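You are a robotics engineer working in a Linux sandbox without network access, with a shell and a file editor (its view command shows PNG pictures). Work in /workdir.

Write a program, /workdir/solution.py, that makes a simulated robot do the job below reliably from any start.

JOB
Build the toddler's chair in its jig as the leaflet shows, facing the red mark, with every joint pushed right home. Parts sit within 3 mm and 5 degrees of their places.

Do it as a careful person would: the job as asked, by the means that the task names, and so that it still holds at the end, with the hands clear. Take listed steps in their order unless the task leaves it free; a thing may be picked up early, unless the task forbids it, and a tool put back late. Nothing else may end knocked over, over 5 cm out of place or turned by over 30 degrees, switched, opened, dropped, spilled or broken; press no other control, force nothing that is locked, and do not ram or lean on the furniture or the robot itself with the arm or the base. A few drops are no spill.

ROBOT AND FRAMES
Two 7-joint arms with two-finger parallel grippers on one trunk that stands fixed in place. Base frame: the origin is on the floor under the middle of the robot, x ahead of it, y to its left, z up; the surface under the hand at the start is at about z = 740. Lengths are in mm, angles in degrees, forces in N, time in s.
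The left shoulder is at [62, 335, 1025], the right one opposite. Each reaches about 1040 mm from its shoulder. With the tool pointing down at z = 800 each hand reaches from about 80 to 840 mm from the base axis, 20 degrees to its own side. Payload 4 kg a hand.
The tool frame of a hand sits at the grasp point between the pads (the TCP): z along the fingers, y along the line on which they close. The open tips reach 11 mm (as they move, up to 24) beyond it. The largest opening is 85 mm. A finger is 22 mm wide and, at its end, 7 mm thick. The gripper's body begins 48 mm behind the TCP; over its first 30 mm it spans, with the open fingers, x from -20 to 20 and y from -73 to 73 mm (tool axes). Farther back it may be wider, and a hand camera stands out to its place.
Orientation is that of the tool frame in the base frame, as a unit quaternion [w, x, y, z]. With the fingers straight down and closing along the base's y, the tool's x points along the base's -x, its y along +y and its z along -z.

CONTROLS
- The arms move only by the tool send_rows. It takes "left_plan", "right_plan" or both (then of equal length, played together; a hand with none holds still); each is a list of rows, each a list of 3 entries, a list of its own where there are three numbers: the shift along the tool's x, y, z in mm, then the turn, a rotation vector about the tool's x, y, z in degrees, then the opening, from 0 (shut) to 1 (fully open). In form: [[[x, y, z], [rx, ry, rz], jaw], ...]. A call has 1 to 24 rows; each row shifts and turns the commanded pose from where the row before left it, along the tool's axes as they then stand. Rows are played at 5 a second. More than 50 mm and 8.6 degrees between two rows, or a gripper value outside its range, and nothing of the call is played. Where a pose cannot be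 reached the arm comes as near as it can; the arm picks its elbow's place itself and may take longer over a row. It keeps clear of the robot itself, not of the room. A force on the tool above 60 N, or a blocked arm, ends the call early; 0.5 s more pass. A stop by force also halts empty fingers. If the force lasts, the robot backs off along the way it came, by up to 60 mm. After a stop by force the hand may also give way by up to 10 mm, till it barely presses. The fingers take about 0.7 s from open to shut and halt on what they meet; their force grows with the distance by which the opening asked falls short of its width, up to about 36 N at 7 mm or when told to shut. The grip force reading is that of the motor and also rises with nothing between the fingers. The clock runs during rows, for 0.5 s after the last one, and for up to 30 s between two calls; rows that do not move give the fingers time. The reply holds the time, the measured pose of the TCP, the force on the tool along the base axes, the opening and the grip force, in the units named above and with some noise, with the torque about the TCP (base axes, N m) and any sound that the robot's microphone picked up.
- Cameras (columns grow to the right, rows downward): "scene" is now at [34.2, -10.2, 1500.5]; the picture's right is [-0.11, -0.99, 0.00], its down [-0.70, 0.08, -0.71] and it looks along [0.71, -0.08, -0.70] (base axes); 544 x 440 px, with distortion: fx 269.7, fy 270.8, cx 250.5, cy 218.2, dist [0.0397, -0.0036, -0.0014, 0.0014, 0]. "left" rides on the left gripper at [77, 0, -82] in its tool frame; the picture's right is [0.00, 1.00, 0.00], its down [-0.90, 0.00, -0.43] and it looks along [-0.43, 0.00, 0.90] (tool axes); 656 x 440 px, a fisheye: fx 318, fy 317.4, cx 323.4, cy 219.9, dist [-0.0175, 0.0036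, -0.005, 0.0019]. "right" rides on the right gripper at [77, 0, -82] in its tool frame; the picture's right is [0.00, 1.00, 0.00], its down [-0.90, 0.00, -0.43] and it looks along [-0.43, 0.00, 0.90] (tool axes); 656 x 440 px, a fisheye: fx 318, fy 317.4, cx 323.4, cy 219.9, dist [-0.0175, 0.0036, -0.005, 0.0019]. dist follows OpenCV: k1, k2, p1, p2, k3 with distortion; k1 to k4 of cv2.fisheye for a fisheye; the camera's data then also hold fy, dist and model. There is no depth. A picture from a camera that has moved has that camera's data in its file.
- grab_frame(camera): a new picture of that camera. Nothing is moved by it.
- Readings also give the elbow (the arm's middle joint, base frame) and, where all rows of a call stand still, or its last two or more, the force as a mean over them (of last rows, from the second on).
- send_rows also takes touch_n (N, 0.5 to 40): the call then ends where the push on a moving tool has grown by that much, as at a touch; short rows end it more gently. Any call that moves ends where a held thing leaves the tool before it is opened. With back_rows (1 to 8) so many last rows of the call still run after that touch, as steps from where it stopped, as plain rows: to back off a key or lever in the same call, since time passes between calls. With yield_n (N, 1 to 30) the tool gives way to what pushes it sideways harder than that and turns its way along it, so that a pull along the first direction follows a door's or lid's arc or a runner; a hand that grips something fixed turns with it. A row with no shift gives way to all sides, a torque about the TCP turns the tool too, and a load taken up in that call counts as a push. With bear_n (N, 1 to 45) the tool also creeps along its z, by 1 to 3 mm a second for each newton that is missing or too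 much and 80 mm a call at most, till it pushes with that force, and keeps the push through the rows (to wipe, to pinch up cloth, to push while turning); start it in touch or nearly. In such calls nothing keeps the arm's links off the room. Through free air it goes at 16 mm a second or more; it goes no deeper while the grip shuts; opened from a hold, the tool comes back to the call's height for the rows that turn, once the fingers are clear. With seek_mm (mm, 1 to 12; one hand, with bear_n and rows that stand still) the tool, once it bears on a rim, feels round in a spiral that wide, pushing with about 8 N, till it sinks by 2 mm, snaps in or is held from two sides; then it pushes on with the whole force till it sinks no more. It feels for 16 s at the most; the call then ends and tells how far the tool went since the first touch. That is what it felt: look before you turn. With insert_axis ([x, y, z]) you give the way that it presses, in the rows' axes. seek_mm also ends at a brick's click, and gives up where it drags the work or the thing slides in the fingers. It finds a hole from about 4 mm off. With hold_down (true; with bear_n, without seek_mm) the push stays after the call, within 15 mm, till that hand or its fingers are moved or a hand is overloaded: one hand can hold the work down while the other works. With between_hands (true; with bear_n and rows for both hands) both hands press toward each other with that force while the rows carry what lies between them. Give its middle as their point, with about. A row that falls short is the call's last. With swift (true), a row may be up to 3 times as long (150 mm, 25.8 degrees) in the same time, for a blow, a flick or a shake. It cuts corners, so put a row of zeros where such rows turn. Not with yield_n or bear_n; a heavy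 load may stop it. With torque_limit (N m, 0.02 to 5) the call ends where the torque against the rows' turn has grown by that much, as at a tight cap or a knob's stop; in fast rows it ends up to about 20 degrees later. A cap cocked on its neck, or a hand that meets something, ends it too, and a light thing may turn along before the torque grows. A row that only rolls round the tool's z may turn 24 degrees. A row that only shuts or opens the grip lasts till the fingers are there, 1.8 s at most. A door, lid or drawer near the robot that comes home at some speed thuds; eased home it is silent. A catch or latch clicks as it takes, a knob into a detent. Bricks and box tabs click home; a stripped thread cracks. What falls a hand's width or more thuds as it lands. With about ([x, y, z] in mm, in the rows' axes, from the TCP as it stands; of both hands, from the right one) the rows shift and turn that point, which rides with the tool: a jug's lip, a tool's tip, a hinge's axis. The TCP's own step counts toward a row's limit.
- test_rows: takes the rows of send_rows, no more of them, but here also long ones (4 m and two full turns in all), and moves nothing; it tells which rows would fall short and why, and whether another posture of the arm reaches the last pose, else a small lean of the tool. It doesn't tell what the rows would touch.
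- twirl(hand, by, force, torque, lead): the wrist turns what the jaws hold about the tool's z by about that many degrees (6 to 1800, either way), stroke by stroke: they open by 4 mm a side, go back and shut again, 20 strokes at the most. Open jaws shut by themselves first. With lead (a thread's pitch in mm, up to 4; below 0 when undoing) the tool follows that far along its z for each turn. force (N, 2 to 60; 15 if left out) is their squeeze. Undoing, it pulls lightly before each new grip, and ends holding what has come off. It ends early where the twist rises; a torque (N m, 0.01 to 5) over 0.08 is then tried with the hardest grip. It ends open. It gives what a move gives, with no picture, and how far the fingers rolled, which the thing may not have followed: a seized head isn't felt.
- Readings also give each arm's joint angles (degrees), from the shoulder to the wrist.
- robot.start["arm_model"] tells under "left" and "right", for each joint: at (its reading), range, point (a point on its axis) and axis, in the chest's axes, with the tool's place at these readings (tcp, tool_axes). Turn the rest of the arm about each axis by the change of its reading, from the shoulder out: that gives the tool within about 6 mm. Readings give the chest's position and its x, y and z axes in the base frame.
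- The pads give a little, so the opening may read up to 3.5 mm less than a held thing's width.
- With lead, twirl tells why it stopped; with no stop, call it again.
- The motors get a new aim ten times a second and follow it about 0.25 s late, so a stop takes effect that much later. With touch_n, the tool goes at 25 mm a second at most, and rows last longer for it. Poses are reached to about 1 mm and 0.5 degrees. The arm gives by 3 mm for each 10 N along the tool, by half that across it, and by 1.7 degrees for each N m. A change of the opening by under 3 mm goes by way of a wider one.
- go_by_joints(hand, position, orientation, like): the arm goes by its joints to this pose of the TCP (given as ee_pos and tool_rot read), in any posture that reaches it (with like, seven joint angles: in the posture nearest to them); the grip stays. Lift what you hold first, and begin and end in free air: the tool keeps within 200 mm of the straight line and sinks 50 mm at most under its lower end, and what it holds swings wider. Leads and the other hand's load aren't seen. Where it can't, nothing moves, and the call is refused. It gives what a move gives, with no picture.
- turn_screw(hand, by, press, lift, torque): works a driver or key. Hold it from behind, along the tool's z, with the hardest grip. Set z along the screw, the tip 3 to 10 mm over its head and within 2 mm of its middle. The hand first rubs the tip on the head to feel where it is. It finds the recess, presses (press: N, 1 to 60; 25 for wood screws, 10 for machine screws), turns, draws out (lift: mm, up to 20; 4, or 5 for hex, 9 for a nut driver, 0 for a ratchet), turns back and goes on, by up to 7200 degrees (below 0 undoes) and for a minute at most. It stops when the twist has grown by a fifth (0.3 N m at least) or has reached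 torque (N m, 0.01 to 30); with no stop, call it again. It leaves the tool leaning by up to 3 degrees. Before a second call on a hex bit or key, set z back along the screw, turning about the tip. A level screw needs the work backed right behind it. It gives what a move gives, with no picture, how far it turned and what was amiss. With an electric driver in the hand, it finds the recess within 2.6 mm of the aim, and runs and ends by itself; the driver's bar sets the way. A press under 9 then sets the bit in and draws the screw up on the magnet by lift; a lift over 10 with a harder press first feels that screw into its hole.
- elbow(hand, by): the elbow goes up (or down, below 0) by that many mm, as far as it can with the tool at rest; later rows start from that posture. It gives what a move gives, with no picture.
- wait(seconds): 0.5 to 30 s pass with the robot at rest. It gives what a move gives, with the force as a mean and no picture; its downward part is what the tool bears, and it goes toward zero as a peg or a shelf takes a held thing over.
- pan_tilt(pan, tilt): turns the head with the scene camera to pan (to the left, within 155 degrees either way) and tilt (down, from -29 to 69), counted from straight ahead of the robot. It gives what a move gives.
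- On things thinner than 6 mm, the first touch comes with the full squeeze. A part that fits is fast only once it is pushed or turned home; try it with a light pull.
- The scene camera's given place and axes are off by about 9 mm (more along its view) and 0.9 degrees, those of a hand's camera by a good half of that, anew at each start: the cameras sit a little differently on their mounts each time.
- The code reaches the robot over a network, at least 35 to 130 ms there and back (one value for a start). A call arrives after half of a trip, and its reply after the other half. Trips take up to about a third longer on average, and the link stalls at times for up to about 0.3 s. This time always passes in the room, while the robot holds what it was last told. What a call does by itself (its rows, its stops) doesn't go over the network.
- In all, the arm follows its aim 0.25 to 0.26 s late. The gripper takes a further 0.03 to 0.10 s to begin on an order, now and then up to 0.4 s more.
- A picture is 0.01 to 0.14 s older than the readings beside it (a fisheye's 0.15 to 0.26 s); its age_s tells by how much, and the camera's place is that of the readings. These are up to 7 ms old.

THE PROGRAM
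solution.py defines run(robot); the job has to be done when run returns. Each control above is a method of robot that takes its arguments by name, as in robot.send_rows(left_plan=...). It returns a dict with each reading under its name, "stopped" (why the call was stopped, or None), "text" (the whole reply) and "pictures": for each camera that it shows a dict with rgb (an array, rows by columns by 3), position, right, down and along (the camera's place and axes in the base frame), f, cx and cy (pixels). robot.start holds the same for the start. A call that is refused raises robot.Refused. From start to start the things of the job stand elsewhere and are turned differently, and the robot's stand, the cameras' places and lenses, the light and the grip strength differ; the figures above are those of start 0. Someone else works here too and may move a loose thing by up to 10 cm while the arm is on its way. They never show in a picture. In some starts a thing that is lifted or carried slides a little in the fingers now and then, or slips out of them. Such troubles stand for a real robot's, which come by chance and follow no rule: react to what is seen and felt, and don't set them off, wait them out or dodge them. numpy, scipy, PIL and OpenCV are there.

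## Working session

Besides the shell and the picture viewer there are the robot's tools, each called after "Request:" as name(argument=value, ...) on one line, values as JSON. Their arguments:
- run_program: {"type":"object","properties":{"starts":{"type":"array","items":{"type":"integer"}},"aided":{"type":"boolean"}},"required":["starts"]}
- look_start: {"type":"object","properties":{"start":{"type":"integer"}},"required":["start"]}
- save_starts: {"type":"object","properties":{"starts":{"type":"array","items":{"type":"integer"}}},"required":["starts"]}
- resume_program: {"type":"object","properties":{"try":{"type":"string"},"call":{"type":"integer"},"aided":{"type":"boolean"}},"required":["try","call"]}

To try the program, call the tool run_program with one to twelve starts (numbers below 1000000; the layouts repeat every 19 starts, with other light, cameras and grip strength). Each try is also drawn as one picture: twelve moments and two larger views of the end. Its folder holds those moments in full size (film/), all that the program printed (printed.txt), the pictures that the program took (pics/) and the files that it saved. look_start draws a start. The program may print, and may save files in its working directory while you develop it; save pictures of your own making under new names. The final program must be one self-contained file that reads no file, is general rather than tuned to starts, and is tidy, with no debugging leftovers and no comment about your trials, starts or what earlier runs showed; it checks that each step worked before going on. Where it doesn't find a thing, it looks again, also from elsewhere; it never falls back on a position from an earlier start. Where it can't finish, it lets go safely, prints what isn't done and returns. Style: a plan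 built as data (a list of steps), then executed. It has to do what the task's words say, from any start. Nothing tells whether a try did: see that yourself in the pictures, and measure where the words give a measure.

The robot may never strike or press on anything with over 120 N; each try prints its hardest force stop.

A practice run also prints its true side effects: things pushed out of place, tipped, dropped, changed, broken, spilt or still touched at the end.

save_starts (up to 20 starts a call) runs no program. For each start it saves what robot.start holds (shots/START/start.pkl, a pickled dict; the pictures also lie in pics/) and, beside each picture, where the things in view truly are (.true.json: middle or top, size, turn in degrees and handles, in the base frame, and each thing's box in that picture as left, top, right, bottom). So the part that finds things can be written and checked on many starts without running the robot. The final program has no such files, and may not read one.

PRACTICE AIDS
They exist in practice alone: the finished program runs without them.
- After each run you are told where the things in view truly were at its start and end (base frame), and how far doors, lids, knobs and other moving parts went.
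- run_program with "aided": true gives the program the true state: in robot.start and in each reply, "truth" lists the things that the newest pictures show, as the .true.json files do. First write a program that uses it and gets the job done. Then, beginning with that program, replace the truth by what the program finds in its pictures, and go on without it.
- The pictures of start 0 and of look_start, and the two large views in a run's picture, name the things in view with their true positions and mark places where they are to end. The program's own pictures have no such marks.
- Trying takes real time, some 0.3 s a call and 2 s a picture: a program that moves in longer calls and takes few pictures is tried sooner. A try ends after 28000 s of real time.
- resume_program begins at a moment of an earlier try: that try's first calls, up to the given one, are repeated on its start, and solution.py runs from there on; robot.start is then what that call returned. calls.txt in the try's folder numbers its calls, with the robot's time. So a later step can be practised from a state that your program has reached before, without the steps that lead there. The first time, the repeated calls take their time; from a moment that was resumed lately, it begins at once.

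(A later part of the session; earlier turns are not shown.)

Request:
run_program(starts=[16,3], aided=true)

```text
start 16: the program ran to its end; ended at 734 s after 433 calls; force stops 0; side effects: tc peg2 is still touched; picture: runs/013_start16/film.png
truly, at the start (base frame, mm): slotted leg middle [465.0, -417.0, 805.0], turned 126.0 degrees; slotted leg middle [386.0, -283.0, 805.0], turned 119.0 degrees; slotted leg middle [380.0, -395.0, 805.0], turned -110.0 degrees; slotted leg middle [413.0, -525.0, 805.0], turned 44.0 degrees; plain rail middle [730.0, -514.0, 757.0], turned 2.0 degrees; plain rail middle [491.0, -279.0, 757.0], turned -123.0 degrees; pinned rail middle [797.0, -87.0, 765.0], turned -56.0 degrees; pinned rail middle [584.0, -247.0, 765.0], turned -95.0 degrees; seat board middle [392.0, 309.0, 748.0], turned -92.0 degrees; seat board middle [473.0, 314.0, 748.0], turned -92.0 degrees; seat board middle [593.0, 315.0, 748.0], turned -90.0 degrees; seat board middle [675.0, 317.0, 748.0], turned -87.0 degrees; square peg middle [567.0, -427.0, 793.0], turned -89.0 degrees; square peg middle [622.0, -425.0, 793.0], turned -89.0 degrees; grooved post middle [697.0, -423.0, 844.0], turned -89.0 degrees; grooved post middle [762.0, -422.0, 844.0], turned 91.0 degrees
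truly, at the end (base frame, mm): slotted leg middle [625.0, -90.0, 823.0], turned 90.0 degrees; slotted leg middle [435.0, 100.0, 823.0], turned -90.0 degrees; slotted leg middle [435.0, -90.0, 823.0], turned 0.0 degrees; plain rail middle [436.0, 5.0, 871.0], turned 90.0 degrees; pinned rail middle [530.0, -90.0, 879.0], turned 0.0 degrees; pinned rail middle [530.0, 100.0, 879.0], turned 0.0 degrees; seat board middle [625.0, 5.0, 896.0], turned -89.0 degrees; seat board middle [498.0, 4.0, 896.0], turned -90.0 degrees; seat board middle [561.0, 5.0, 896.0], turned -90.0 degrees; seat board middle [435.0, 5.0, 896.0], turned -90.0 degrees; square peg middle [436.0, 100.0, 881.0], turned 0.0 degrees; square peg middle [299.0, -330.0, 1060.0], turned -47.0 degrees; grooved post middle [697.0, -423.0, 844.0], turned -89.0 degrees; grooved post middle [762.0, -422.0, 844.0], turned 91.0 degrees; ladder slat middle [671.0, -268.0, 767.0], turned -90.0 degrees; ladder slat middle [715.0, -268.0, 767.0], turned -90.0 degrees
[383] TROUBLE left peg: go_by_joints was refused: it found no way there; nothing moved None
[431] TROUBLE left peg: the peg does not go into its place None
[431] TROUBLE left peg: no hand can bring a peg to its place None
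[431] TROUBLE left peg: no hand can bring a peg to its place None
[431] TROUBLE left peg: no hand can bring a peg to its place None
NOT DONE from left peg
real 507 in calls 431 cpu 77

start 3: the program ran to its end; ended at 708 s after 341 calls; force stops 0; side effects: tc rail1 is still touched; picture: runs/013_start3/film.png
truly, at the start (base frame, mm): slotted leg middle [454.0, -16.0, 805.0], turned -77.0 degrees; slotted leg middle [493.0, -186.0, 805.0], turned -53.0 degrees; slotted leg middle [739.0, -331.0, 805.0], turned 33.0 degrees; slotted leg middle [474.0, -286.0, 805.0], turned 132.0 degrees; plain rail middle [585.0, -267.0, 757.0], turned -109.0 degrees; plain rail middle [487.0, -414.0, 757.0], turned -83.0 degrees; pinned rail middle [669.0, -269.0, 765.0], turned 101.0 degrees; pinned rail middle [692.0, -530.0, 765.0], turned -1.0 degrees; seat board middle [479.0, 312.0, 748.0], turned -89.0 degrees; seat board middle [575.0, 316.0, 748.0], turned -94.0 degrees; seat board middle [679.0, 365.0, 748.0], turned 101.0 degrees; seat board middle [785.0, 374.0, 748.0], turned 91.0 degrees; square peg middle [595.0, -430.0, 793.0], turned -90.0 degrees; square peg middle [650.0, -430.0, 793.0], turned -90.0 degrees; grooved post middle [725.0, -430.0, 844.0], turned -90.0 degrees; grooved post middle [790.0, -430.0, 844.0], turned 90.0 degrees
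truly, at the end (base frame, mm): slotted leg middle [734.0, 171.0, 779.0], turned 168.0 degrees; slotted leg middle [535.0, 100.0, 823.0], turned -90.0 degrees; slotted leg middle [535.0, -90.0, 823.0], turned 0.0 degrees; slotted leg middle [725.0, -90.0, 823.0], turned 90.0 degrees; plain rail middle [281.0, 419.0, 1079.0], turned -52.0 degrees; plain rail middle [487.0, -414.0, 757.0], turned -83.0 degrees; pinned rail middle [669.0, -269.0, 765.0], turned 101.0 degrees; pinned rail middle [692.0, -530.0, 765.0], turned -1.0 degrees; seat board middle [479.0, 312.0, 748.0], turned -89.0 degrees; seat board middle [575.0, 316.0, 748.0], turned -94.0 degrees; seat board middle [679.0, 365.0, 748.0], turned 101.0 degrees; seat board middle [785.0, 374.0, 748.0], turned 91.0 degrees; square peg middle [595.0, -430.0, 793.0], turned -90.0 degrees; square peg middle [650.0, -430.0, 793.0], turned -90.0 degrees; grooved post middle [725.0, -430.0, 844.0], turned -90.0 degrees; grooved post middle [790.0, -430.0, 844.0], turned 90.0 degrees
[79] TROUBLE back right leg: the leg slipped out of the right hand None
[92] FOUND leg [ 770.  -222.5  763.3] [  45.8 -133.2 -111. ] lean 88 [0.71, 630.57]
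[187] TROUBLE back rail: the plain rail slipped out of the right hand None
[200] FOUND plain rail [ 587.3 -268.2  757.4] [  3.  -2. -42.] lean 0 [0.77, 587.18]
[209] TROUBLE back rail: the plain rail slipped out of the right hand None
[222] FOUND plain rail [ 589.5 -267.9  757.5] [   2.9    2.2 -187.8] lean 1 [0.77, 586.87]
[269] TROUBLE back rail: the plain rail has slid too far in the fingers None
[288] TROUBLE back rail: the plain rail slipped out of the right hand None
[301] FOUND plain rail [ 570.4 -277.8  757.3] [  17.6    0.6 -187.3] lean 0 [0.78, 559.73]
[340] TROUBLE back rail: the plain rail has slid too far in the fingers None
NOT DONE from back rail
real 464 in calls 360 cpu 104
```

```bash
cd /workdir; ls; wc -l src/*.py dev/*.py; ls runs | tail -30
```

```text
dev
pics
runs
shots
solution.py
src
start0
tmp
   187 src/a_geometry.py
   106 src/b_parts.py
   264 src/c_vision.py
   193 src/d_search.py
    88 src/e_reach.py
   212 src/f_hand.py
    46 src/g_plan.py
   230 src/h_grasp.py
   111 src/i_look.py
   236 src/j_build.py
    35 dev/ba0.py
    69 dev/base0.py
    10 dev/cal_all.py
    33 dev/cam0.py
    97 dev/h.py
     8 dev/m0.py
    13 dev/main_pull.py
    19 dev/main_survey.py
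     8 dev/mk.py
    12 dev/mont.py
    19 dev/plot_layouts.py
    40 dev/rec.py
    14 dev/t1.py
    13 dev/t10.py
    33 dev/t2.py
    29 dev/t3.py
    11 dev/t4.py
     5 dev/t5.py
    14 dev/t6.py
    11 dev/t7.py
    17 dev/t8.py
    14 dev/t9.py
  2197 total
002_start0
003_start0
004_start0
005_start0
006_start0
007_start0
007_start13
008_start1
008_start2
008_start3
008_start4
008_start5
008_start6
008_start7
008_start8
008_start9
009_start10
009_start11
009_start12
009_start14
009_start15
009_start16
009_start17
009_start18
010_start16
010_start18
011_start18
012_start18
013_start16
013_start3
```

```bash
cd /workdir; cat src/a_geometry.py src/b_parts.py
```

```text
"""Builds the toddler's chair in its jig, step by step as the leaflet shows.

The hand cameras are first calibrated on the jig. Every part is then found by fitting its shape
to the pictures, picked up, measured again in the fingers, set in, pushed home and checked.
Lengths are in mm, angles in degrees, and a pose is a 4 x 4 matrix in the base frame.
"""
import functools
import itertools
from dataclasses import dataclass, replace

import cv2
import numpy as np
from scipy.optimize import least_squares
from scipy.spatial import ConvexHull
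from scipy.spatial.transform import Rotation

# ---------------------------------------------------------------------------- poses and shapes

UP = np.array([0.0, 0.0, 1.0])
norm = np.linalg.norm


def shift(x=0.0, y=0.0, z=0.0):
    pose = np.eye(4)
    pose[:3, 3] = x, y, z
    return pose


def turn(x=0.0, y=0.0, z=0.0):
    """A turn by the rotation vector (x, y, z)."""
    pose = np.eye(4)
    pose[:3, :3] = cv2.Rodrigues(np.radians([float(x), float(y), float(z)]))[0]
    return pose


def nudge(six):
    return shift(*six[:3]) @ turn(*six[3:])


def inverse(pose):
    back = np.eye(4)
    back[:3, :3] = pose[:3, :3].T
    back[:3, 3] = -pose[:3, 3] @ pose[:3, :3]
    return back


def apply(pose, points):
    return np.asarray(points, float) @ pose[:3, :3].T + pose[:3, 3]


def turn_of(pose):
    return np.degrees(Rotation.from_matrix(pose[:3, :3]).as_rotvec())


def lean_of(pose):
    """The angle between a pose's z and the vertical."""
    return np.degrees(np.arccos(np.clip(pose[2, 2], -1, 1)))


def levelled(pose, z):
    """An upright pose at height z with the place and heading of the given one."""
    return shift(*pose[:2, 3], z) @ turn(z=np.degrees(np.arctan2(pose[1, 0], pose[0, 0])))


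def unit(vectors):
    return vectors / (norm(vectors, axis=-1, keepdims=True) + 1e-12)


def box(x, y, z):
    """Corners of a box; each span is (low, high) or a half width."""
    spans = [(-span, span) if np.isscalar(span) else span for span in (x, y, z)]
    return np.array(list(itertools.product(*spans)), float)


def prism(outline, low, high):
    """Corners of an outline in x, y drawn out along z."""
    return np.array([(x, y, z) for x, y in outline for z in (low, high)], float)


def plank(outline, half):
    """Corners of an outline in x, z drawn out along y."""
    return np.array([(x, y, z) for x, z in outline for y in (-half, half)], float)


def both_ends(piece):
    return [piece, piece * [-1, 1, 1]]


class Shape:
    """A solid made of convex pieces, with points sampled along its edges and over its faces."""

    def __init__(self, pieces, spacing=2.5):
        self.pieces = pieces
        self.corners = np.vstack(pieces)
        self.low, self.high = self.corners.min(0), self.corners.max(0)
        self.middle = (self.low + self.high) / 2
        self.radius = norm(self.high - self.low) / 2
        hulls = [ConvexHull(piece) for piece in pieces]
        faces = [np.unique(hull.equations.round(6), axis=0) for hull in hulls]
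        most = max(map(len, faces))
        self.planes = np.array([np.resize(face, (most, 4)) for face in faces], np.float32)
        self._sample_edges(hulls, spacing)
        self._sample_faces(hulls)

    def _heights(self, points):
        """Height of the points over every face, as [piece, face, point]."""
        points = np.asarray(points, np.float32).reshape(-1, 3)
        return self.planes[..., :3] @ points.T + self.planes[..., 3:]

    def distance(self, points):
        """A lower bound of the distance to the solid, negative inside it."""
        return self._heights(points).max(1).min(0).reshape(np.shape(points)[:-1])

    def hides(self, eye, points):
        """Whether the solid lies between the eye and each point."""
        start, end = self._heights(eye) + 0.05, self._heights(points) + 0.05
        cross = start / (start - end + 1e-9)
        enter = np.where(start > 0, np.where(end > 0, 2, cross), 0).max(1)
        leave = np.where(end > 0, cross, 1).min(1)
        return (enter < np.minimum(leave, 1)).any(0)

    def _sample_edges(self, hulls, spacing):
        points, along = [], []
        for hull in hulls:
            for one, neighbours in enumerate(hull.neighbors):
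                for other in neighbours[neighbours > one]:
                    if hull.equations[one, :3] @ hull.equations[other, :3] < 0.995:
                        a, b = hull.points[np.intersect1d(*hull.simplices[[one, other]])]
                        count = int(round(norm(b - a) / spacing))
                        points += [a + (b - a) * (i + 0.5) / count for i in range(count)]
                        along += [unit(b - a)] * count
        _, first = np.unique(np.round(points, 1), axis=0, return_index=True)
        points, along = np.array(points)[first], np.array(along)[first]
        # The share of a small ring round an edge that is solid gives the angle between its faces.
        across = unit(np.cross(along, [0.31, 0.53, 0.79]))
        angles = np.linspace(0, 2 * np.pi, 48, endpoint=False)[:, None, None]
        ring = np.cos(angles) * across + np.sin(angles) * np.cross(along, across)
        solid = self.distance(points + 0.3 * ring) < 1e-3
        share = solid.mean(0)
        real = (abs(share - 0.5) > 0.035) & (share < 0.9)
        self.edge_points, self.edge_along = points[real], along[real]
        self.edge_out = -unit((ring * solid[..., None]).sum(0))[real]
        self.edge_angle = 360 * share[real]

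    def _sample_faces(self, hulls, count=700):
        chance = np.random.default_rng(0)
        corners = np.vstack([hull.points[hull.simplices] for hull in hulls])
        out = np.vstack([hull.equations[:, :3] for hull in hulls])
        area = norm(np.cross(corners[:, 1] - corners[:, 0], corners[:, 2] - corners[:, 0]), axis=1)
        which = chance.choice(len(area), count, p=area / area.sum())
        points = (chance.dirichlet([1, 1, 1], count)[..., None] * corners[which]).sum(1)
        self.skin = points[self.distance(points + 0.2 * out[which]) > 0.1]


@dataclass(eq=False)
class Body:
    """A shape at a place."""
    kind: str
    shape: Shape
    pose: np.ndarray

    @property
    def middle(self):
        return apply(self.pose, self.shape.middle)

    def at(self, pose):
        return Body(self.kind, self.shape, pose)

    def distance(self, points):
        return self.shape.distance(apply(inverse(self.pose), points))

    def overlaps(self, other):
        """Whether a good share of either body lies within the other."""
        if norm(self.middle - other.middle) > self.shape.radius + other.shape.radius:
            return False
        return any((a.distance(apply(b.pose, b.shape.skin)) < -1.5).mean() > 0.05
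                   for a, b in ((self, other), (other, self)))

    def hides(self, eye, points):
        off_ray = norm(np.cross(unit(points - eye), self.middle - eye), axis=1)
        hidden = off_ray < self.shape.radius
        if hidden.any():
            back = inverse(self.pose)
            hidden[hidden] = self.shape.hides(apply(back, eye), apply(back, points[hidden]))
        return hidden


# ---------------------------------------------------------------------------- the kit

TABLE_Z = 740.0
PLATE, SOCKET = 18.0, 14.0
HALF_PITCH = 95.0
PIN_AT = HALF_PITCH / 3
LEG_HEIGHT, RAIL_HEIGHT, BOARD_HEIGHT, PEG_HEIGHT, SLAT_HEIGHT = 130.0, 34.0, 16.0, 54.0, 38.0
MORTISE = 38.0
TENON, GROOVE_FOOT, POST_SHOULDER, POST_HEIGHT = 46.0, 66.0, 181.0, 197.0


def pin(low, high, foot=0.0):
    """A square pin with a tapered top, and a tapered foot of the given length."""
    return np.vstack([box(6, 6, (low + foot, high - 4)), box(4, 4, (low, high))])


def frame(outer, inner, z):
    """The four sides of a square ring."""
    return (both_ends(box((inner, outer), outer, z))
            + [box(inner, (inner, outer), z), box(inner, (-outer, -inner), z)])


def leg_pieces():
    """Dovetail slots open toward +x and +y round a square mortise."""
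    floor = LEG_HEIGHT - RAIL_HEIGHT
    outlines = [[(-19, -19), (19, -19), (19, -7), (-19, -7)],
                [(9.4, -7), (19, -7), (19, -4.7)],
                [(9.4, 7), (19, 4.7), (19, 19), (9.4, 19)],
                [(6.7, -7), (9.4, -7), (9.4, 9.4), (6.7, 9.4)],
                [(7, 7), (19, 7), (19, 19), (7, 19)]]
    outlines += [[(y, x) for x, y in outline] for outline in outlines[:4]]
    return [box(19, 19, (0, floor))] + [prism(outline, floor, LEG_HEIGHT) for outline in outlines]


def rail_pieces():
    tail = np.vstack([prism([(75.6, -3.9), (75.6, 3.9), (85, -6.2), (85, 6.2)], 4, RAIL_HEIGHT - 4),
                      prism([(75.6, -2), (75.6, 2), (83, -3.8), (83, 3.8)], 0, RAIL_HEIGHT)])
    return [box(75.6, 9, (0, RAIL_HEIGHT))] + both_ends(tail)


def board_pieces():
    z = (0, BOARD_HEIGHT)
    hole = (HALF_PITCH - 7, HALF_PITCH + 7)
    return ([box(120, (7, 28), z), box(120, (-28, -7), z), box(hole[0], 8, z)]
            + both_ends(box((hole[1], 120), 8, z)))


def post_pieces():
    """The groove opens toward +x."""
    z = (TENON, POST_SHOULDER)
    return [pin(0, TENON + 5, foot=3), pin(POST_SHOULDER, POST_HEIGHT),
            box((-14, 6), 14, z), box(14, (4.6, 14), z), box(14, (-14, -4.6), z),
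            box(14, 14, (TENON, GROOVE_FOOT))]


def slat_pieces():
    low, high = SLAT_HEIGHT / 2 - 12, SLAT_HEIGHT / 2 + 12
    end = plank([(50, low), (73, 0), (86, 0), (88.5, 2.5), (88.5, SLAT_HEIGHT - 2.5),
                 (86, SLAT_HEIGHT), (73, SLAT_HEIGHT), (50, high)], 4)
    return [box(50, 4, (low, high))] + both_ends(end)


def top_rail_pieces():
    crown = [(0, 52), (30, 50.5), (55, 47), (86, 32), (86, 0)]
    return ([plank(crown + [(-x, z) for x, z in crown], 12)]
            + both_ends(box((86, 118.5), 12, (0, 32))))


def jig_pieces():
    """The red mark lies toward -x."""
    socket = frame(31.6, 19.6, (PLATE, PLATE + SOCKET))
    corners = box(HALF_PITCH, HALF_PITCH, 0)[::2]
    return [box(134.6, 134.6, (0, PLATE))] + [side + corner for corner in corners for side in socket]


SHAPES = {
    "leg": Shape(leg_pieces()),
    "plain rail": Shape(rail_pieces()),
    "pinned rail": Shape(rail_pieces() + both_ends(pin(RAIL_HEIGHT, 50) + [PIN_AT, 0, 0])),
    "board": Shape(board_pieces()),
    "peg": Shape([pin(0, PEG_HEIGHT, foot=3)], 1.5),
    "post": Shape(post_pieces()),
    "slat": Shape(slat_pieces()),
    "top rail": Shape(top_rail_pieces()),
    "jig": Shape(jig_pieces(), 5),
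    "stand": Shape([box(122, 27.5, (0, 52))], 5),
    "rack": Shape([box(85, 60, (0, 8))] + both_ends(box((70, 85), 60, (8, 24))), 5),
    "leaflet": Shape([apply(shift(z=1.4) @ turn(y=25), box((0, 2), 210, (0, 297)))], 6),
    "wall": Shape([box(1000, (-200, 0), (0, 2000))], 500),
}

SQUARE = ("leg", "post", "peg")

# The kit as it is laid out: each kind, its number, and the height of its foot over the table.
KIT = [("stand", 1, 0), ("post", 2, 6), ("leg", 4, 0), ("slat", 3, 8), ("pinned rail", 2, 0),
       ("plain rail", 2, 0), ("top rail", 1, 0), ("board", 4, 0), ("peg", 2, 26), ("leaflet", 1, 0)]

# The heights over its foot at which an upright thing's outline shows best from above.
OUTLINE_LEVELS = {"stand": [52], "post": [181, 140], "leg": [130], "slat": [30], "pinned rail": [34],
                  "plain rail": [34], "top rail": [32], "board": [16], "peg": [52], "leaflet": [4]}


def part(kind, pose):
    return Body(kind, SHAPES[kind], pose)
```

```bash
cd /workdir; cat src/c_vision.py
```

```text
# ---------------------------------------------------------------------------- seeing

CAMERA = shift(77, 0, -82) @ turn(y=-25.47)
MOUNT_SPREAD = [6, 6, 12, 1, 1, 1]


def finger_reach(opening):
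    """How far the finger tips stand beyond the TCP."""
    return float(np.interp(opening, [0, 25, 50, 70, 85], [24.3, 24.0, 21.0, 16.5, 11.0]))


def finger_pieces(opening):
    """Pad, knuckle and linkage of both fingers, and the palm, in the tool frame."""
    half, tip = opening / 2, finger_reach(opening)
    elbow_y, elbow_z = (np.interp(opening, [0, 85], ends) for ends in ([64, 73], [-68, -92]))
    linkage = np.vstack([box(17, (half + 3, half + 32), (tip - 52, tip - 45)),
                         box(20, (5, 20), (-85, -70)), box(17, (20, elbow_y), (elbow_z - 5, elbow_z + 5))])
    side = [box(11, (half, half + 7), (tip - 38, tip)),
            box(8, (half + 6, half + 14), (tip - 38, tip - 6)),
            box(14, (half + 1, half + 18), (tip - 50, tip - 38)), linkage]
    return side + [piece * [1, -1, 1] for piece in side] + [box(20, 25, (-100, -49))]


@functools.cache
def finger_shape(opening):
    return Shape(finger_pieces(opening), 6)


def sample(image, pixels):
    """The image read between its pixels; zero outside."""
    flat = np.asarray(pixels, np.float32).reshape(-1, 2)
    padded = np.resize(flat, (-(-len(flat) // 512) or 1, 512, 2))
    values = cv2.remap(image, padded, None, cv2.INTER_LINEAR)
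    return values.reshape(-1, *image.shape[2:])[:len(flat)].reshape(*pixels.shape[:-1], *image.shape[2:])


def edge_field(tone):
    """Edge strength from 0 to 1, times the cosine and sine of twice the edge's direction."""
    gx, gy = (cv2.Scharr(tone, -1, *order, scale=1 / 32) for order in ((1, 0), (0, 1)))
    xx, yy, xy = (gx * gx).sum(2), (gy * gy).sum(2), (gx * gy).sum(2)
    return np.dstack([xx - yy, 2 * xy]) / (xx + yy + 0.05 ** 2)[..., None]


class Mount:
    """The error of a hand camera's given place, as a shift and turn in its own axes."""

    def __init__(self):
        self.error = np.zeros(6)


class View:
    """One picture of a hand's fisheye camera."""

    def __init__(self, picture, mount, tool, opening):
        self.mount, self.tool = mount, tool
        self.blockers = [Body("fingers", finger_shape(round(opening)), tool)]
        self.given = tool @ CAMERA
        axes = np.transpose([picture["right"], picture["down"], picture["along"]])
        self.given[:3, :3] = Rotation.from_matrix(axes).as_matrix()
        self.focal = np.array([picture["f"], picture["fy"]])
        self.centre = np.array([picture["cx"], picture["cy"]])
        self.lens = np.r_[picture["dist"][::-1], 1.0]
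        self.rgb = picture["rgb"]
        self.size = np.array(self.rgb.shape[1::-1])
        red, green, blue = cv2.split(np.log(cv2.GaussianBlur(self.rgb.astype(np.float32), (0, 0), 0.7) + 60))
        self.tone = np.dstack([0.45 * red + 0.85 * green + 0.2 * blue, red - blue, 1.5 * (red - green)])
        self._edges = {}

    @property
    def pose(self):
        return self.given @ nudge(self.mount.error)

    @property
    def eye(self):
        return self.pose[:3, 3]

    def project(self, points):
        seen = apply(inverse(self.pose), points)
        off_axis = np.hypot(seen[..., 0], seen[..., 1]) + 1e-9
        angle = np.minimum(np.arctan2(off_axis, seen[..., 2]), 1.5)
        scale = angle * np.polyval(self.lens, angle * angle) / off_axis
        return seen[..., :2] * scale[..., None] * self.focal + self.centre

    def within(self, pixels, margin=4):
        return (((pixels > margin) & (pixels < self.size - 1 - margin)).all(-1)
                & (norm(pixels - self.centre, axis=-1) < self.size[0] / 2 - margin))

    def sees(self, points, bodies=()):
        """Which points are in the picture and hidden neither by the hands nor by the bodies."""
        seen, eye = self.within(self.project(points)), self.eye
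        for body in [*bodies, *self.blockers]:
            if seen.any():
                seen[seen] = ~body.hides(eye, points[seen])
        return seen

    def clear(self):
        """One where the picture shows the room, zero on the fingers and beyond the lens."""
        pixels = np.stack(np.meshgrid(*map(np.arange, self.size)), -1)
        mask = self.within(pixels).astype(np.float32)
        for body in self.blockers:
            for piece in body.shape.pieces:
                points = apply(body.pose, (piece[:, None] + piece).reshape(-1, 3) / 2)
                cv2.fillConvexPoly(mask, cv2.convexHull(self.project(points).astype(np.int32)), 0)
        return cv2.erode(mask, np.ones((9, 9)))

    def tint(self):
        """Red over green and red over blue, as logarithms, beyond the grey of the table."""
        rgb = cv2.GaussianBlur(self.rgb.astype(np.float32), (0, 0), 0.8) + 8
        tint = np.log(rgb[..., :1] / rgb[..., 1:])
        lit = tint[(self.clear > 0) & (abs(rgb.mean(2) - 140) < 95)]
        grey = np.median(lit[lit[:, 1] <= np.median(lit[:, 1])], axis=0)
        return tint - np.minimum(grey, np.float32([0.22, 0.45]))

    def wood(self):
        """From zero to one, how much each pixel has the colour of the chair's parts."""
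        return np.clip((self.tint[..., 0] + self.tint[..., 1] / 2 - 0.25) / 0.35, 0, 1)

    def red(self):
        return np.clip((self.tint[..., 0] - 0.6 * self.tint[..., 1] - 0.1) / 0.15, 0, 1)

    def edges(self, blur):
        if blur not in self._edges:
            self._edges[blur] = cv2.GaussianBlur(edge_field(self.tone), (0, 0), blur)
        return self._edges[blur]


class Outline:
    """The edges of a body that one view should show."""

    def __init__(self, view, body, others=()):
        shape, axes = body.shape, body.pose[:3, :3]
        points = apply(body.pose, shape.edge_points)
        rays = unit(points - view.eye) @ axes
        sideways = np.cross(rays, shape.edge_along)
        grazing = abs((unit(sideways) * shape.edge_out).sum(1))
        contour = (shape.edge_angle < 180) & (grazing > np.sin(np.radians(shape.edge_angle / 2)))
        use = (contour | (abs(shape.edge_angle - 180) > 60)) & (norm(sideways, axis=1) > 0.25)
        use[use] = view.sees(points[use], [body, *others])
        self.view, self.contour = view, contour[use]
        self.points, self.along = shape.edge_points[use], shape.edge_along[use]
        # Foreshortened and distant edges count for less, and so do mere creases.
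        pixels_per_mm = norm(sideways, axis=1) * view.focal[0] / norm(points - view.eye, axis=1)
        self.weight = (np.minimum(pixels_per_mm, 2.0) * np.where(contour, 1.0, 0.5))[use]

    def drawn(self, poses):
        """Pixels of the edge points and the normals there, for one pose or a stack of them."""
        axes, place = np.swapaxes(poses[..., :3, :3], -1, -2), poses[..., None, :3, 3]
        pixels = self.view.project(self.points @ axes + place)
        tangent = unit(self.view.project((self.points + 0.5 * self.along) @ axes + place) - pixels)
        return pixels, tangent[..., ::-1] * [1, -1]

    def support(self, poses, blur):
        """How well each edge point lies on an edge of the picture, from -1 to 1."""
        pixels, normal = self.drawn(poses)
        edges = sample(self.view.edges(blur), pixels)
        nx, ny = normal[..., 0], normal[..., 1]
        return edges[..., 0] * (nx * nx - ny * ny) + edges[..., 1] * 2 * nx * ny

    def match(self, pose, reach):
        """Finds the picture's edge beside each edge point, within reach pixels."""
        pixels, self.normal = self.drawn(pose)
        offsets = np.arange(-reach - 1, reach + 1.01, 0.5)
        line = pixels[:, None] + offsets[:, None] * self.normal[:, None]
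        tangent = self.normal[:, None, ::-1] * [1, -1]
        profile = sum(sample(self.view.tone, line + k * tangent) for k in (-1.5, 0, 1.5)) / 3
        slope = norm(profile[:, 2:] - profile[:, :-2], axis=2)
        before, here, after, offsets = slope[:, :-2], slope[:, 1:-1], slope[:, 2:], offsets[2:-2]
        peaks = (here >= before) & (here > after) & self.view.within(line[:, 2:-2], 2)
        merit = peaks * here / (here + 0.15) * np.exp(-(offsets / reach) ** 2)
        best = np.arange(len(pixels)), merit.argmax(1)
        before, here, after = before[best], here[best], after[best]
        between = np.clip(0.25 * (after - before) / (2 * here - before - after + 1e-9), -0.5, 0.5)
        self.found = pixels + (offsets[best[1]] + between)[:, None] * self.normal
        self.trust = peaks[best] * here ** 2 / (here ** 2 + 0.05 ** 2)

    def misses(self, pose):
        return ((self.view.project(apply(pose, self.points)) - self.found) * self.normal).sum(1)


def fit(body, views, spread, others=(), reaches=(5, 3, 2, 2), about=None, mounts=()):
    """The body moved so that its edges lie on those of the views.

    spread is how far it may be expected to shift and turn in the frame about (by default the base
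    axes at its middle). The errors of the given camera mounts are fitted along with it.
    """
    about = shift(*body.middle) if about is None else about
    spread = np.r_[spread, np.tile(MOUNT_SPREAD, len(mounts))] + 1e-4
    state = np.concatenate([np.zeros(6)] + [mount.error for mount in mounts])

    def adopt(values):
        for i, mount in enumerate(mounts, 1):
            mount.error = values[6 * i:6 * i + 6].copy()
        return about @ nudge(values[:6]) @ inverse(about) @ body.pose

    def misses(values):
        pose = adopt(values)
        return np.concatenate([outline.misses(pose) for outline in outlines])

    for i, reach in enumerate(reaches):
        pose = adopt(state)
        if i % 2 == 0:
            outlines = outlines_of(body.at(pose), views, others)
        if not outlines:
            break
        for outline in outlines:
            outline.match(pose, reach)
        weight = np.concatenate([outline.weight * outline.trust for outline in outlines]) / 2
        miss = misses(state)
        slopes = np.transpose([(misses(state + 0.01 * step) - miss) / 0.01 for step in np.eye(len(state))])
        change = np.zeros(len(state))
        for scale in (0.5 * reach, 0.35 * reach, 0.25 * reach):
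            weighted = slopes.T * weight / (1 + ((miss + slopes @ change) / scale) ** 2)
            change = -np.linalg.solve(weighted @ slopes + np.diag(spread ** -2),
                                      weighted @ miss + state / spread ** 2)
        state = state + change
    return body.at(adopt(state))


def outlines_of(body, views, others=()):
    outlines = [Outline(view, body, others) for view in views]
    return [outline for outline in outlines if len(outline.points) > 5]


def agreement(body, views, others=()):
    """The share of the body's visible edges that the views confirm, and how much edge that is."""
    hits = total = 0.0
    for outline in outlines_of(body, views, others):
        outline.match(body.pose, 2)
        close = np.exp(-(outline.misses(body.pose) / 1.2) ** 2)
        hits += (outline.weight * outline.trust * close).sum()
        total += outline.weight.sum()
    return hits / (total + 5), total


def evidence(body, views, others=()):
    """Above zero where the views confirm more of the body's edges than chance would."""
    share, amount = agreement(body, views, others)
    return (share - 0.35) * amount


def settle(body, views, spread, others=(), about=None, tries=250):
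    """A random search within spread for the pose with most edge support, as a start for fit."""
    chance = np.random.default_rng(1)
    about = shift(*body.middle) if about is None else about
    best = np.zeros((1, 6))
    start = inverse(about) @ body.pose
    for blur, share in ((3.0, 1.0), (2.0, 0.4), (1.2, 0.15)):
        outlines = outlines_of(body.at(about @ nudge(best[0]) @ start), views, others)
        if not outlines:
            break
        trials = np.resize(best, (tries, 6)) + chance.uniform(-share, share, (tries, 6)) * spread
        trials = np.vstack([best, trials])
        poses = np.tile(np.eye(4), (len(trials), 1, 1))
        poses[:, :3, :3] = Rotation.from_rotvec(np.radians(trials[:, 3:])).as_matrix()
        poses[:, :3, 3] = trials[:, :3]
        merit = sum(outline.support(about @ poses @ start, blur) @ outline.weight for outline in outlines)
        best = trials[np.argsort(-merit)[:8]]
    return body.at(about @ nudge(best[0]) @ start)
```

```bash
cd /workdir; cat src/d_search.py
```

```text
class TopView:
    """Level slices through a patch of the room, put together from several views."""
    CELL = 2.0

    def __init__(self, views, centre, half_size):
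        self.views, self.slices = views, {}
        self.grid = self.cells(*half_size) + np.asarray(centre)[:2]

    def cells(self, half_x, half_y):
        x, y = (self.CELL * np.arange(-(half // self.CELL), half // self.CELL + 1) for half in (half_x, half_y))
        return np.stack(np.meshgrid(x, y), -1)

    def slice_at(self, z):
        """The edges and the wood colour that the views agree on at height z."""
        z = round(z)
        if z not in self.slices:
            points = np.dstack([self.grid, np.full(self.grid.shape[:2], z)])
            total, weights = 0.0, 0.0
            for view in self.views:
                pixels = view.project(points)
                steep = np.clip(unit(view.eye - points)[..., 2] - 0.35, 0, 1)
                weight = (sample(view.clear, pixels) * steep)[..., None]
                total += weight * np.dstack([edge_field(sample(view.tone, pixels)), sample(view.wood, pixels)])
                weights += weight
            mean = (total / (weights + 0.1)).astype(np.float32)
            mean[..., 2] **= 2
            self.slices[z] = cv2.split(mean)
        return self.slices[z]

    def search(self, body, levels, count):
        """A body that is given resting at x = y = 0, at its likeliest places."""
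        colour = {"jig": 0.0, "leaflet": 0.0, "stand": 0.3}.get(body.kind, 1.0)
        period = 360 if lean_of(body.pose) > 45 else 90 if body.kind in SQUARE + ("jig", "leaflet") else 180
        span = norm(apply(body.pose, body.shape.corners)[:, :2], axis=1).max()
        cells = self.cells(span + 10, span + 10)
        sections = [np.clip(0.5 - body.distance(np.dstack([cells, np.full(cells.shape[:2], z - 2.5)])) / 3, 0, 1)
                    for z in levels]
        best, best_yaw = np.full(self.grid.shape[:2], -9.0), np.zeros(self.grid.shape[:2])
        for yaw in np.linspace(-period / 2, period / 2, int(np.radians(period) * span / 5) + 3, endpoint=False):
            warp = cv2.getRotationMatrix2D((len(cells) // 2,) * 2, -yaw, 1)
            merit = 0.0
            for z, section in zip(levels, sections):
                inside = cv2.warpAffine(section, warp, section.shape)
                rim = cv2.dilate(inside, np.ones((7, 7))) - inside
                edges = edge_field(np.dstack([0.15 * inside] * 2))
                kernels = [*cv2.split(edges / norm(edges, axis=2).sum()),
                           colour * (inside / inside.sum() - 0.5 * rim / rim.sum())]
                merit += sum(cv2.filter2D(layer, -1, kernel, borderType=cv2.BORDER_CONSTANT)
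                             for layer, kernel in zip(self.slice_at(z), kernels)) / len(levels)
            best_yaw[merit > best] = yaw
            best = np.maximum(best, merit)
        peaks = np.argwhere(best == cv2.dilate(best, np.ones((13, 13))))
        peaks = sorted(map(tuple, peaks), key=lambda cell: -best[cell])[:count]
        return [body.at(shift(*self.grid[cell]) @ turn(z=best_yaw[cell]) @ body.pose) for cell in peaks]


def mean_colour(points, views, layer, bodies=()):
    """The mean of a colour layer of the views over those of the points that they see."""
    values = [sample(getattr(view, layer), view.project(points))[view.sees(points, bodies)] for view in views]
    values = np.concatenate(values)
    return values.sum() / (len(values) + 1)


def facing_the_mark(jig, views):
    """The jig turned so that its -x side has the red mark, and how red that side is."""
    mark = np.array([(x, y, PLATE + 1) for x in (-128, -118, -108) for y in range(-45, 46, 5)])
    turned = [jig.at(jig.pose @ turn(z=yaw)) for yaw in (0, 90, 180, 270)]
    redness = [mean_colour(apply(body.pose, mark), views, "red") for body in turned]
    return turned[int(np.argmax(redness))], max(redness)


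def find_jig(views):
    """The jig as the best single view shows it, or None."""
    found, best = None, 0.3
    for view in views:
        sought = part("jig", shift(z=TABLE_Z))
        levels = [TABLE_Z + PLATE + SOCKET]
        for jig in TopView([view], (620, 0), (360, 560)).search(sought, levels, 2):
            jig = fit(jig, [view], [10, 10, 10, 1, 1, 5])
            jig, redness = facing_the_mark(jig, [view])
            merit, amount = agreement(jig, [view])
            if redness > 0.1 and merit * amount / (amount + 100) > best:
                found, best = jig.at(levelled(jig.pose, TABLE_Z)), merit * amount / (amount + 100)
    return found


def calibrate(jig, views):
    """Sets the errors of the cameras' mounts so that all views agree on the jig, and returns it."""
    mounts = list(dict.fromkeys(view.mount for view in views))
    spread = np.r_[20, 20, 1, 5, np.tile(MOUNT_SPREAD, len(mounts))]

    def adopt(values):
        for mount, error in zip(mounts, values[4:].reshape(-1, 6)):
            mount.error = error.copy()
        return jig.pose @ shift(*values[:3]) @ turn(z=values[3])

    def misses(values):
        pose = adopt(values)
        off = [(view.project(apply(pose, points)) - pixels).ravel() for view, points, pixels in marks]
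        return np.concatenate(off + [values / spread])

    for reach in (18, 8):
        marks = []
        for view in views:
            seen = settle(jig, [view], [reach, reach, 1.5 * reach, 0, 0, 2], tries=600)
            seen = fit(seen, [view], [10, 10, 10, 1, 1, 3])
            points = Outline(view, seen).points[::10]
            marks.append((view, points, view.project(apply(seen.pose, points))))
        start = np.concatenate([np.zeros(4)] + [mount.error for mount in mounts])
        jig = jig.at(adopt(least_squares(misses, start, loss="soft_l1", x_scale=spread).x))
    return fit(jig, views, [5, 5, 1, 0, 0, 2], reaches=(4, 3, 2, 2), mounts=mounts)


def lookalikes(body):
    """The bodies that rest as this one does and differ from it only in slots, grooves or pins."""
    options = [body]
    if body.kind in ("leg", "post"):
        options = [body.at(body.pose @ turn(z=yaw)) for yaw in (0, 90, 180, 270)]
    if body.kind == "leg":
        options += [leg.at(leg.pose @ shift(z=LEG_HEIGHT) @ turn(y=180)) for leg in options]
    if body.kind in ("plain rail", "pinned rail"):
        options = [part("plain rail", body.pose), part("pinned rail", body.pose)]
        if lean_of(body.pose) > 45:
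            options.append(part("pinned rail", body.pose @ shift(z=RAIL_HEIGHT) @ turn(y=180)))
    return options


def identify(body, views, others):
    """The one of its lookalikes for which the views hold most evidence."""
    options = lookalikes(body)
    return max(options, key=lambda option: evidence(option, views, others)) if len(options) > 1 else body


def find_kit(views, jig):
    """The parts of the kit and their holders, as far as the views show them."""
    top = TopView(views, (jig.middle[0] + 130, jig.middle[1]), (370, 600))
    found = []
    for kind, count, foot in KIT:
        sought, levels = part(kind, shift(z=TABLE_Z + foot)), OUTLINE_LEVELS[kind]
        stands = [body for body in found if body.kind == "stand" and kind in ("post", "peg")]
        rivals = [body for body in [jig, *found] if body not in stands]
        options = []
        for body in top.search(sought, TABLE_Z + foot + np.array(levels), count + 16):
            held = all(stand.distance(body.pose[:3, 3] + 10 * UP) < -8 for stand in stands)
            if len(options) < count + 4 and held and not any(map(body.overlaps, rivals)):
                body = identify(fit(body, views, [4, 4, 0, 0, 0, 4], found), views, found)
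                body = fit(body, views, [2, 2, 0, 0, 0, 2], found, (2, 2))
                options.append((evidence(body, views, found), body))
        chosen = []
        for merit, body in sorted(options, key=lambda option: -option[0]):
            if len(chosen) < count and merit > 10 and body.kind == kind and not any(map(body.overlaps, chosen)):
                chosen.append(body)
        found += chosen
    slats = [body for body in found if body.kind == "slat"]
    if slats:
        rack = part("rack", levelled(slats[0].pose, TABLE_Z))
        rack.pose[:2, 3] = np.mean([slat.middle[:2] for slat in slats], 0)
        found.append(rack)
    return found


def find_wall(views, jig):
    """The wall along the table's right edge, which is the strongest long line on that side."""
    top = TopView(views, (jig.middle[0] + 150, jig.middle[1] - 600), (320, 300))
    lines = -top.slice_at(TABLE_Z)[0].mean(1)
    edge = top.grid[lines > 0.75 * lines.max(), 0, 1].max()
    return part("wall", shift(jig.middle[0], edge - 8))


def resting(kind, attitude, z):
    """A part in that attitude on a surface at height z, with its middle over x = y = 0."""
    pose = attitude @ shift(*-SHAPES[kind].middle)
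    return part(kind, shift(z=z - apply(pose, SHAPES[kind].corners)[:, 2].min()) @ pose)


def find_stray(kind, views, centre, half_size, known):
    """A part that may lie or lean anywhere in a patch of the room; None if the views do not show it."""
    top = TopView(views, centre, half_size)
    found, best = None, 25.0
    for attitude, floor in itertools.product((np.eye(4), turn(x=90)), (0, 18, 40)):
        sought = resting(kind, attitude, TABLE_Z + floor)
        height = apply(sought.pose, sought.shape.corners)[:, 2].max()
        levels = [height] if attitude[2, 2] < 0.5 else TABLE_Z + floor + np.array(OUTLINE_LEVELS[kind])
        options = [body for body in top.search(sought, levels, 20) if not any(map(body.overlaps, known))]
        for body in options[:3]:
            body = fit(settle(body, views, [5, 5, 9, 6, 6, 4], known), views, [4] * 6, known)
            body = fit(identify(body, views, known), views, [2] * 6, known, (2, 2))
            merit = evidence(body, views, known)
            if merit > best and body.kind == kind and not any(map(body.overlaps, known)):
                found, best = body, merit
    return found
```

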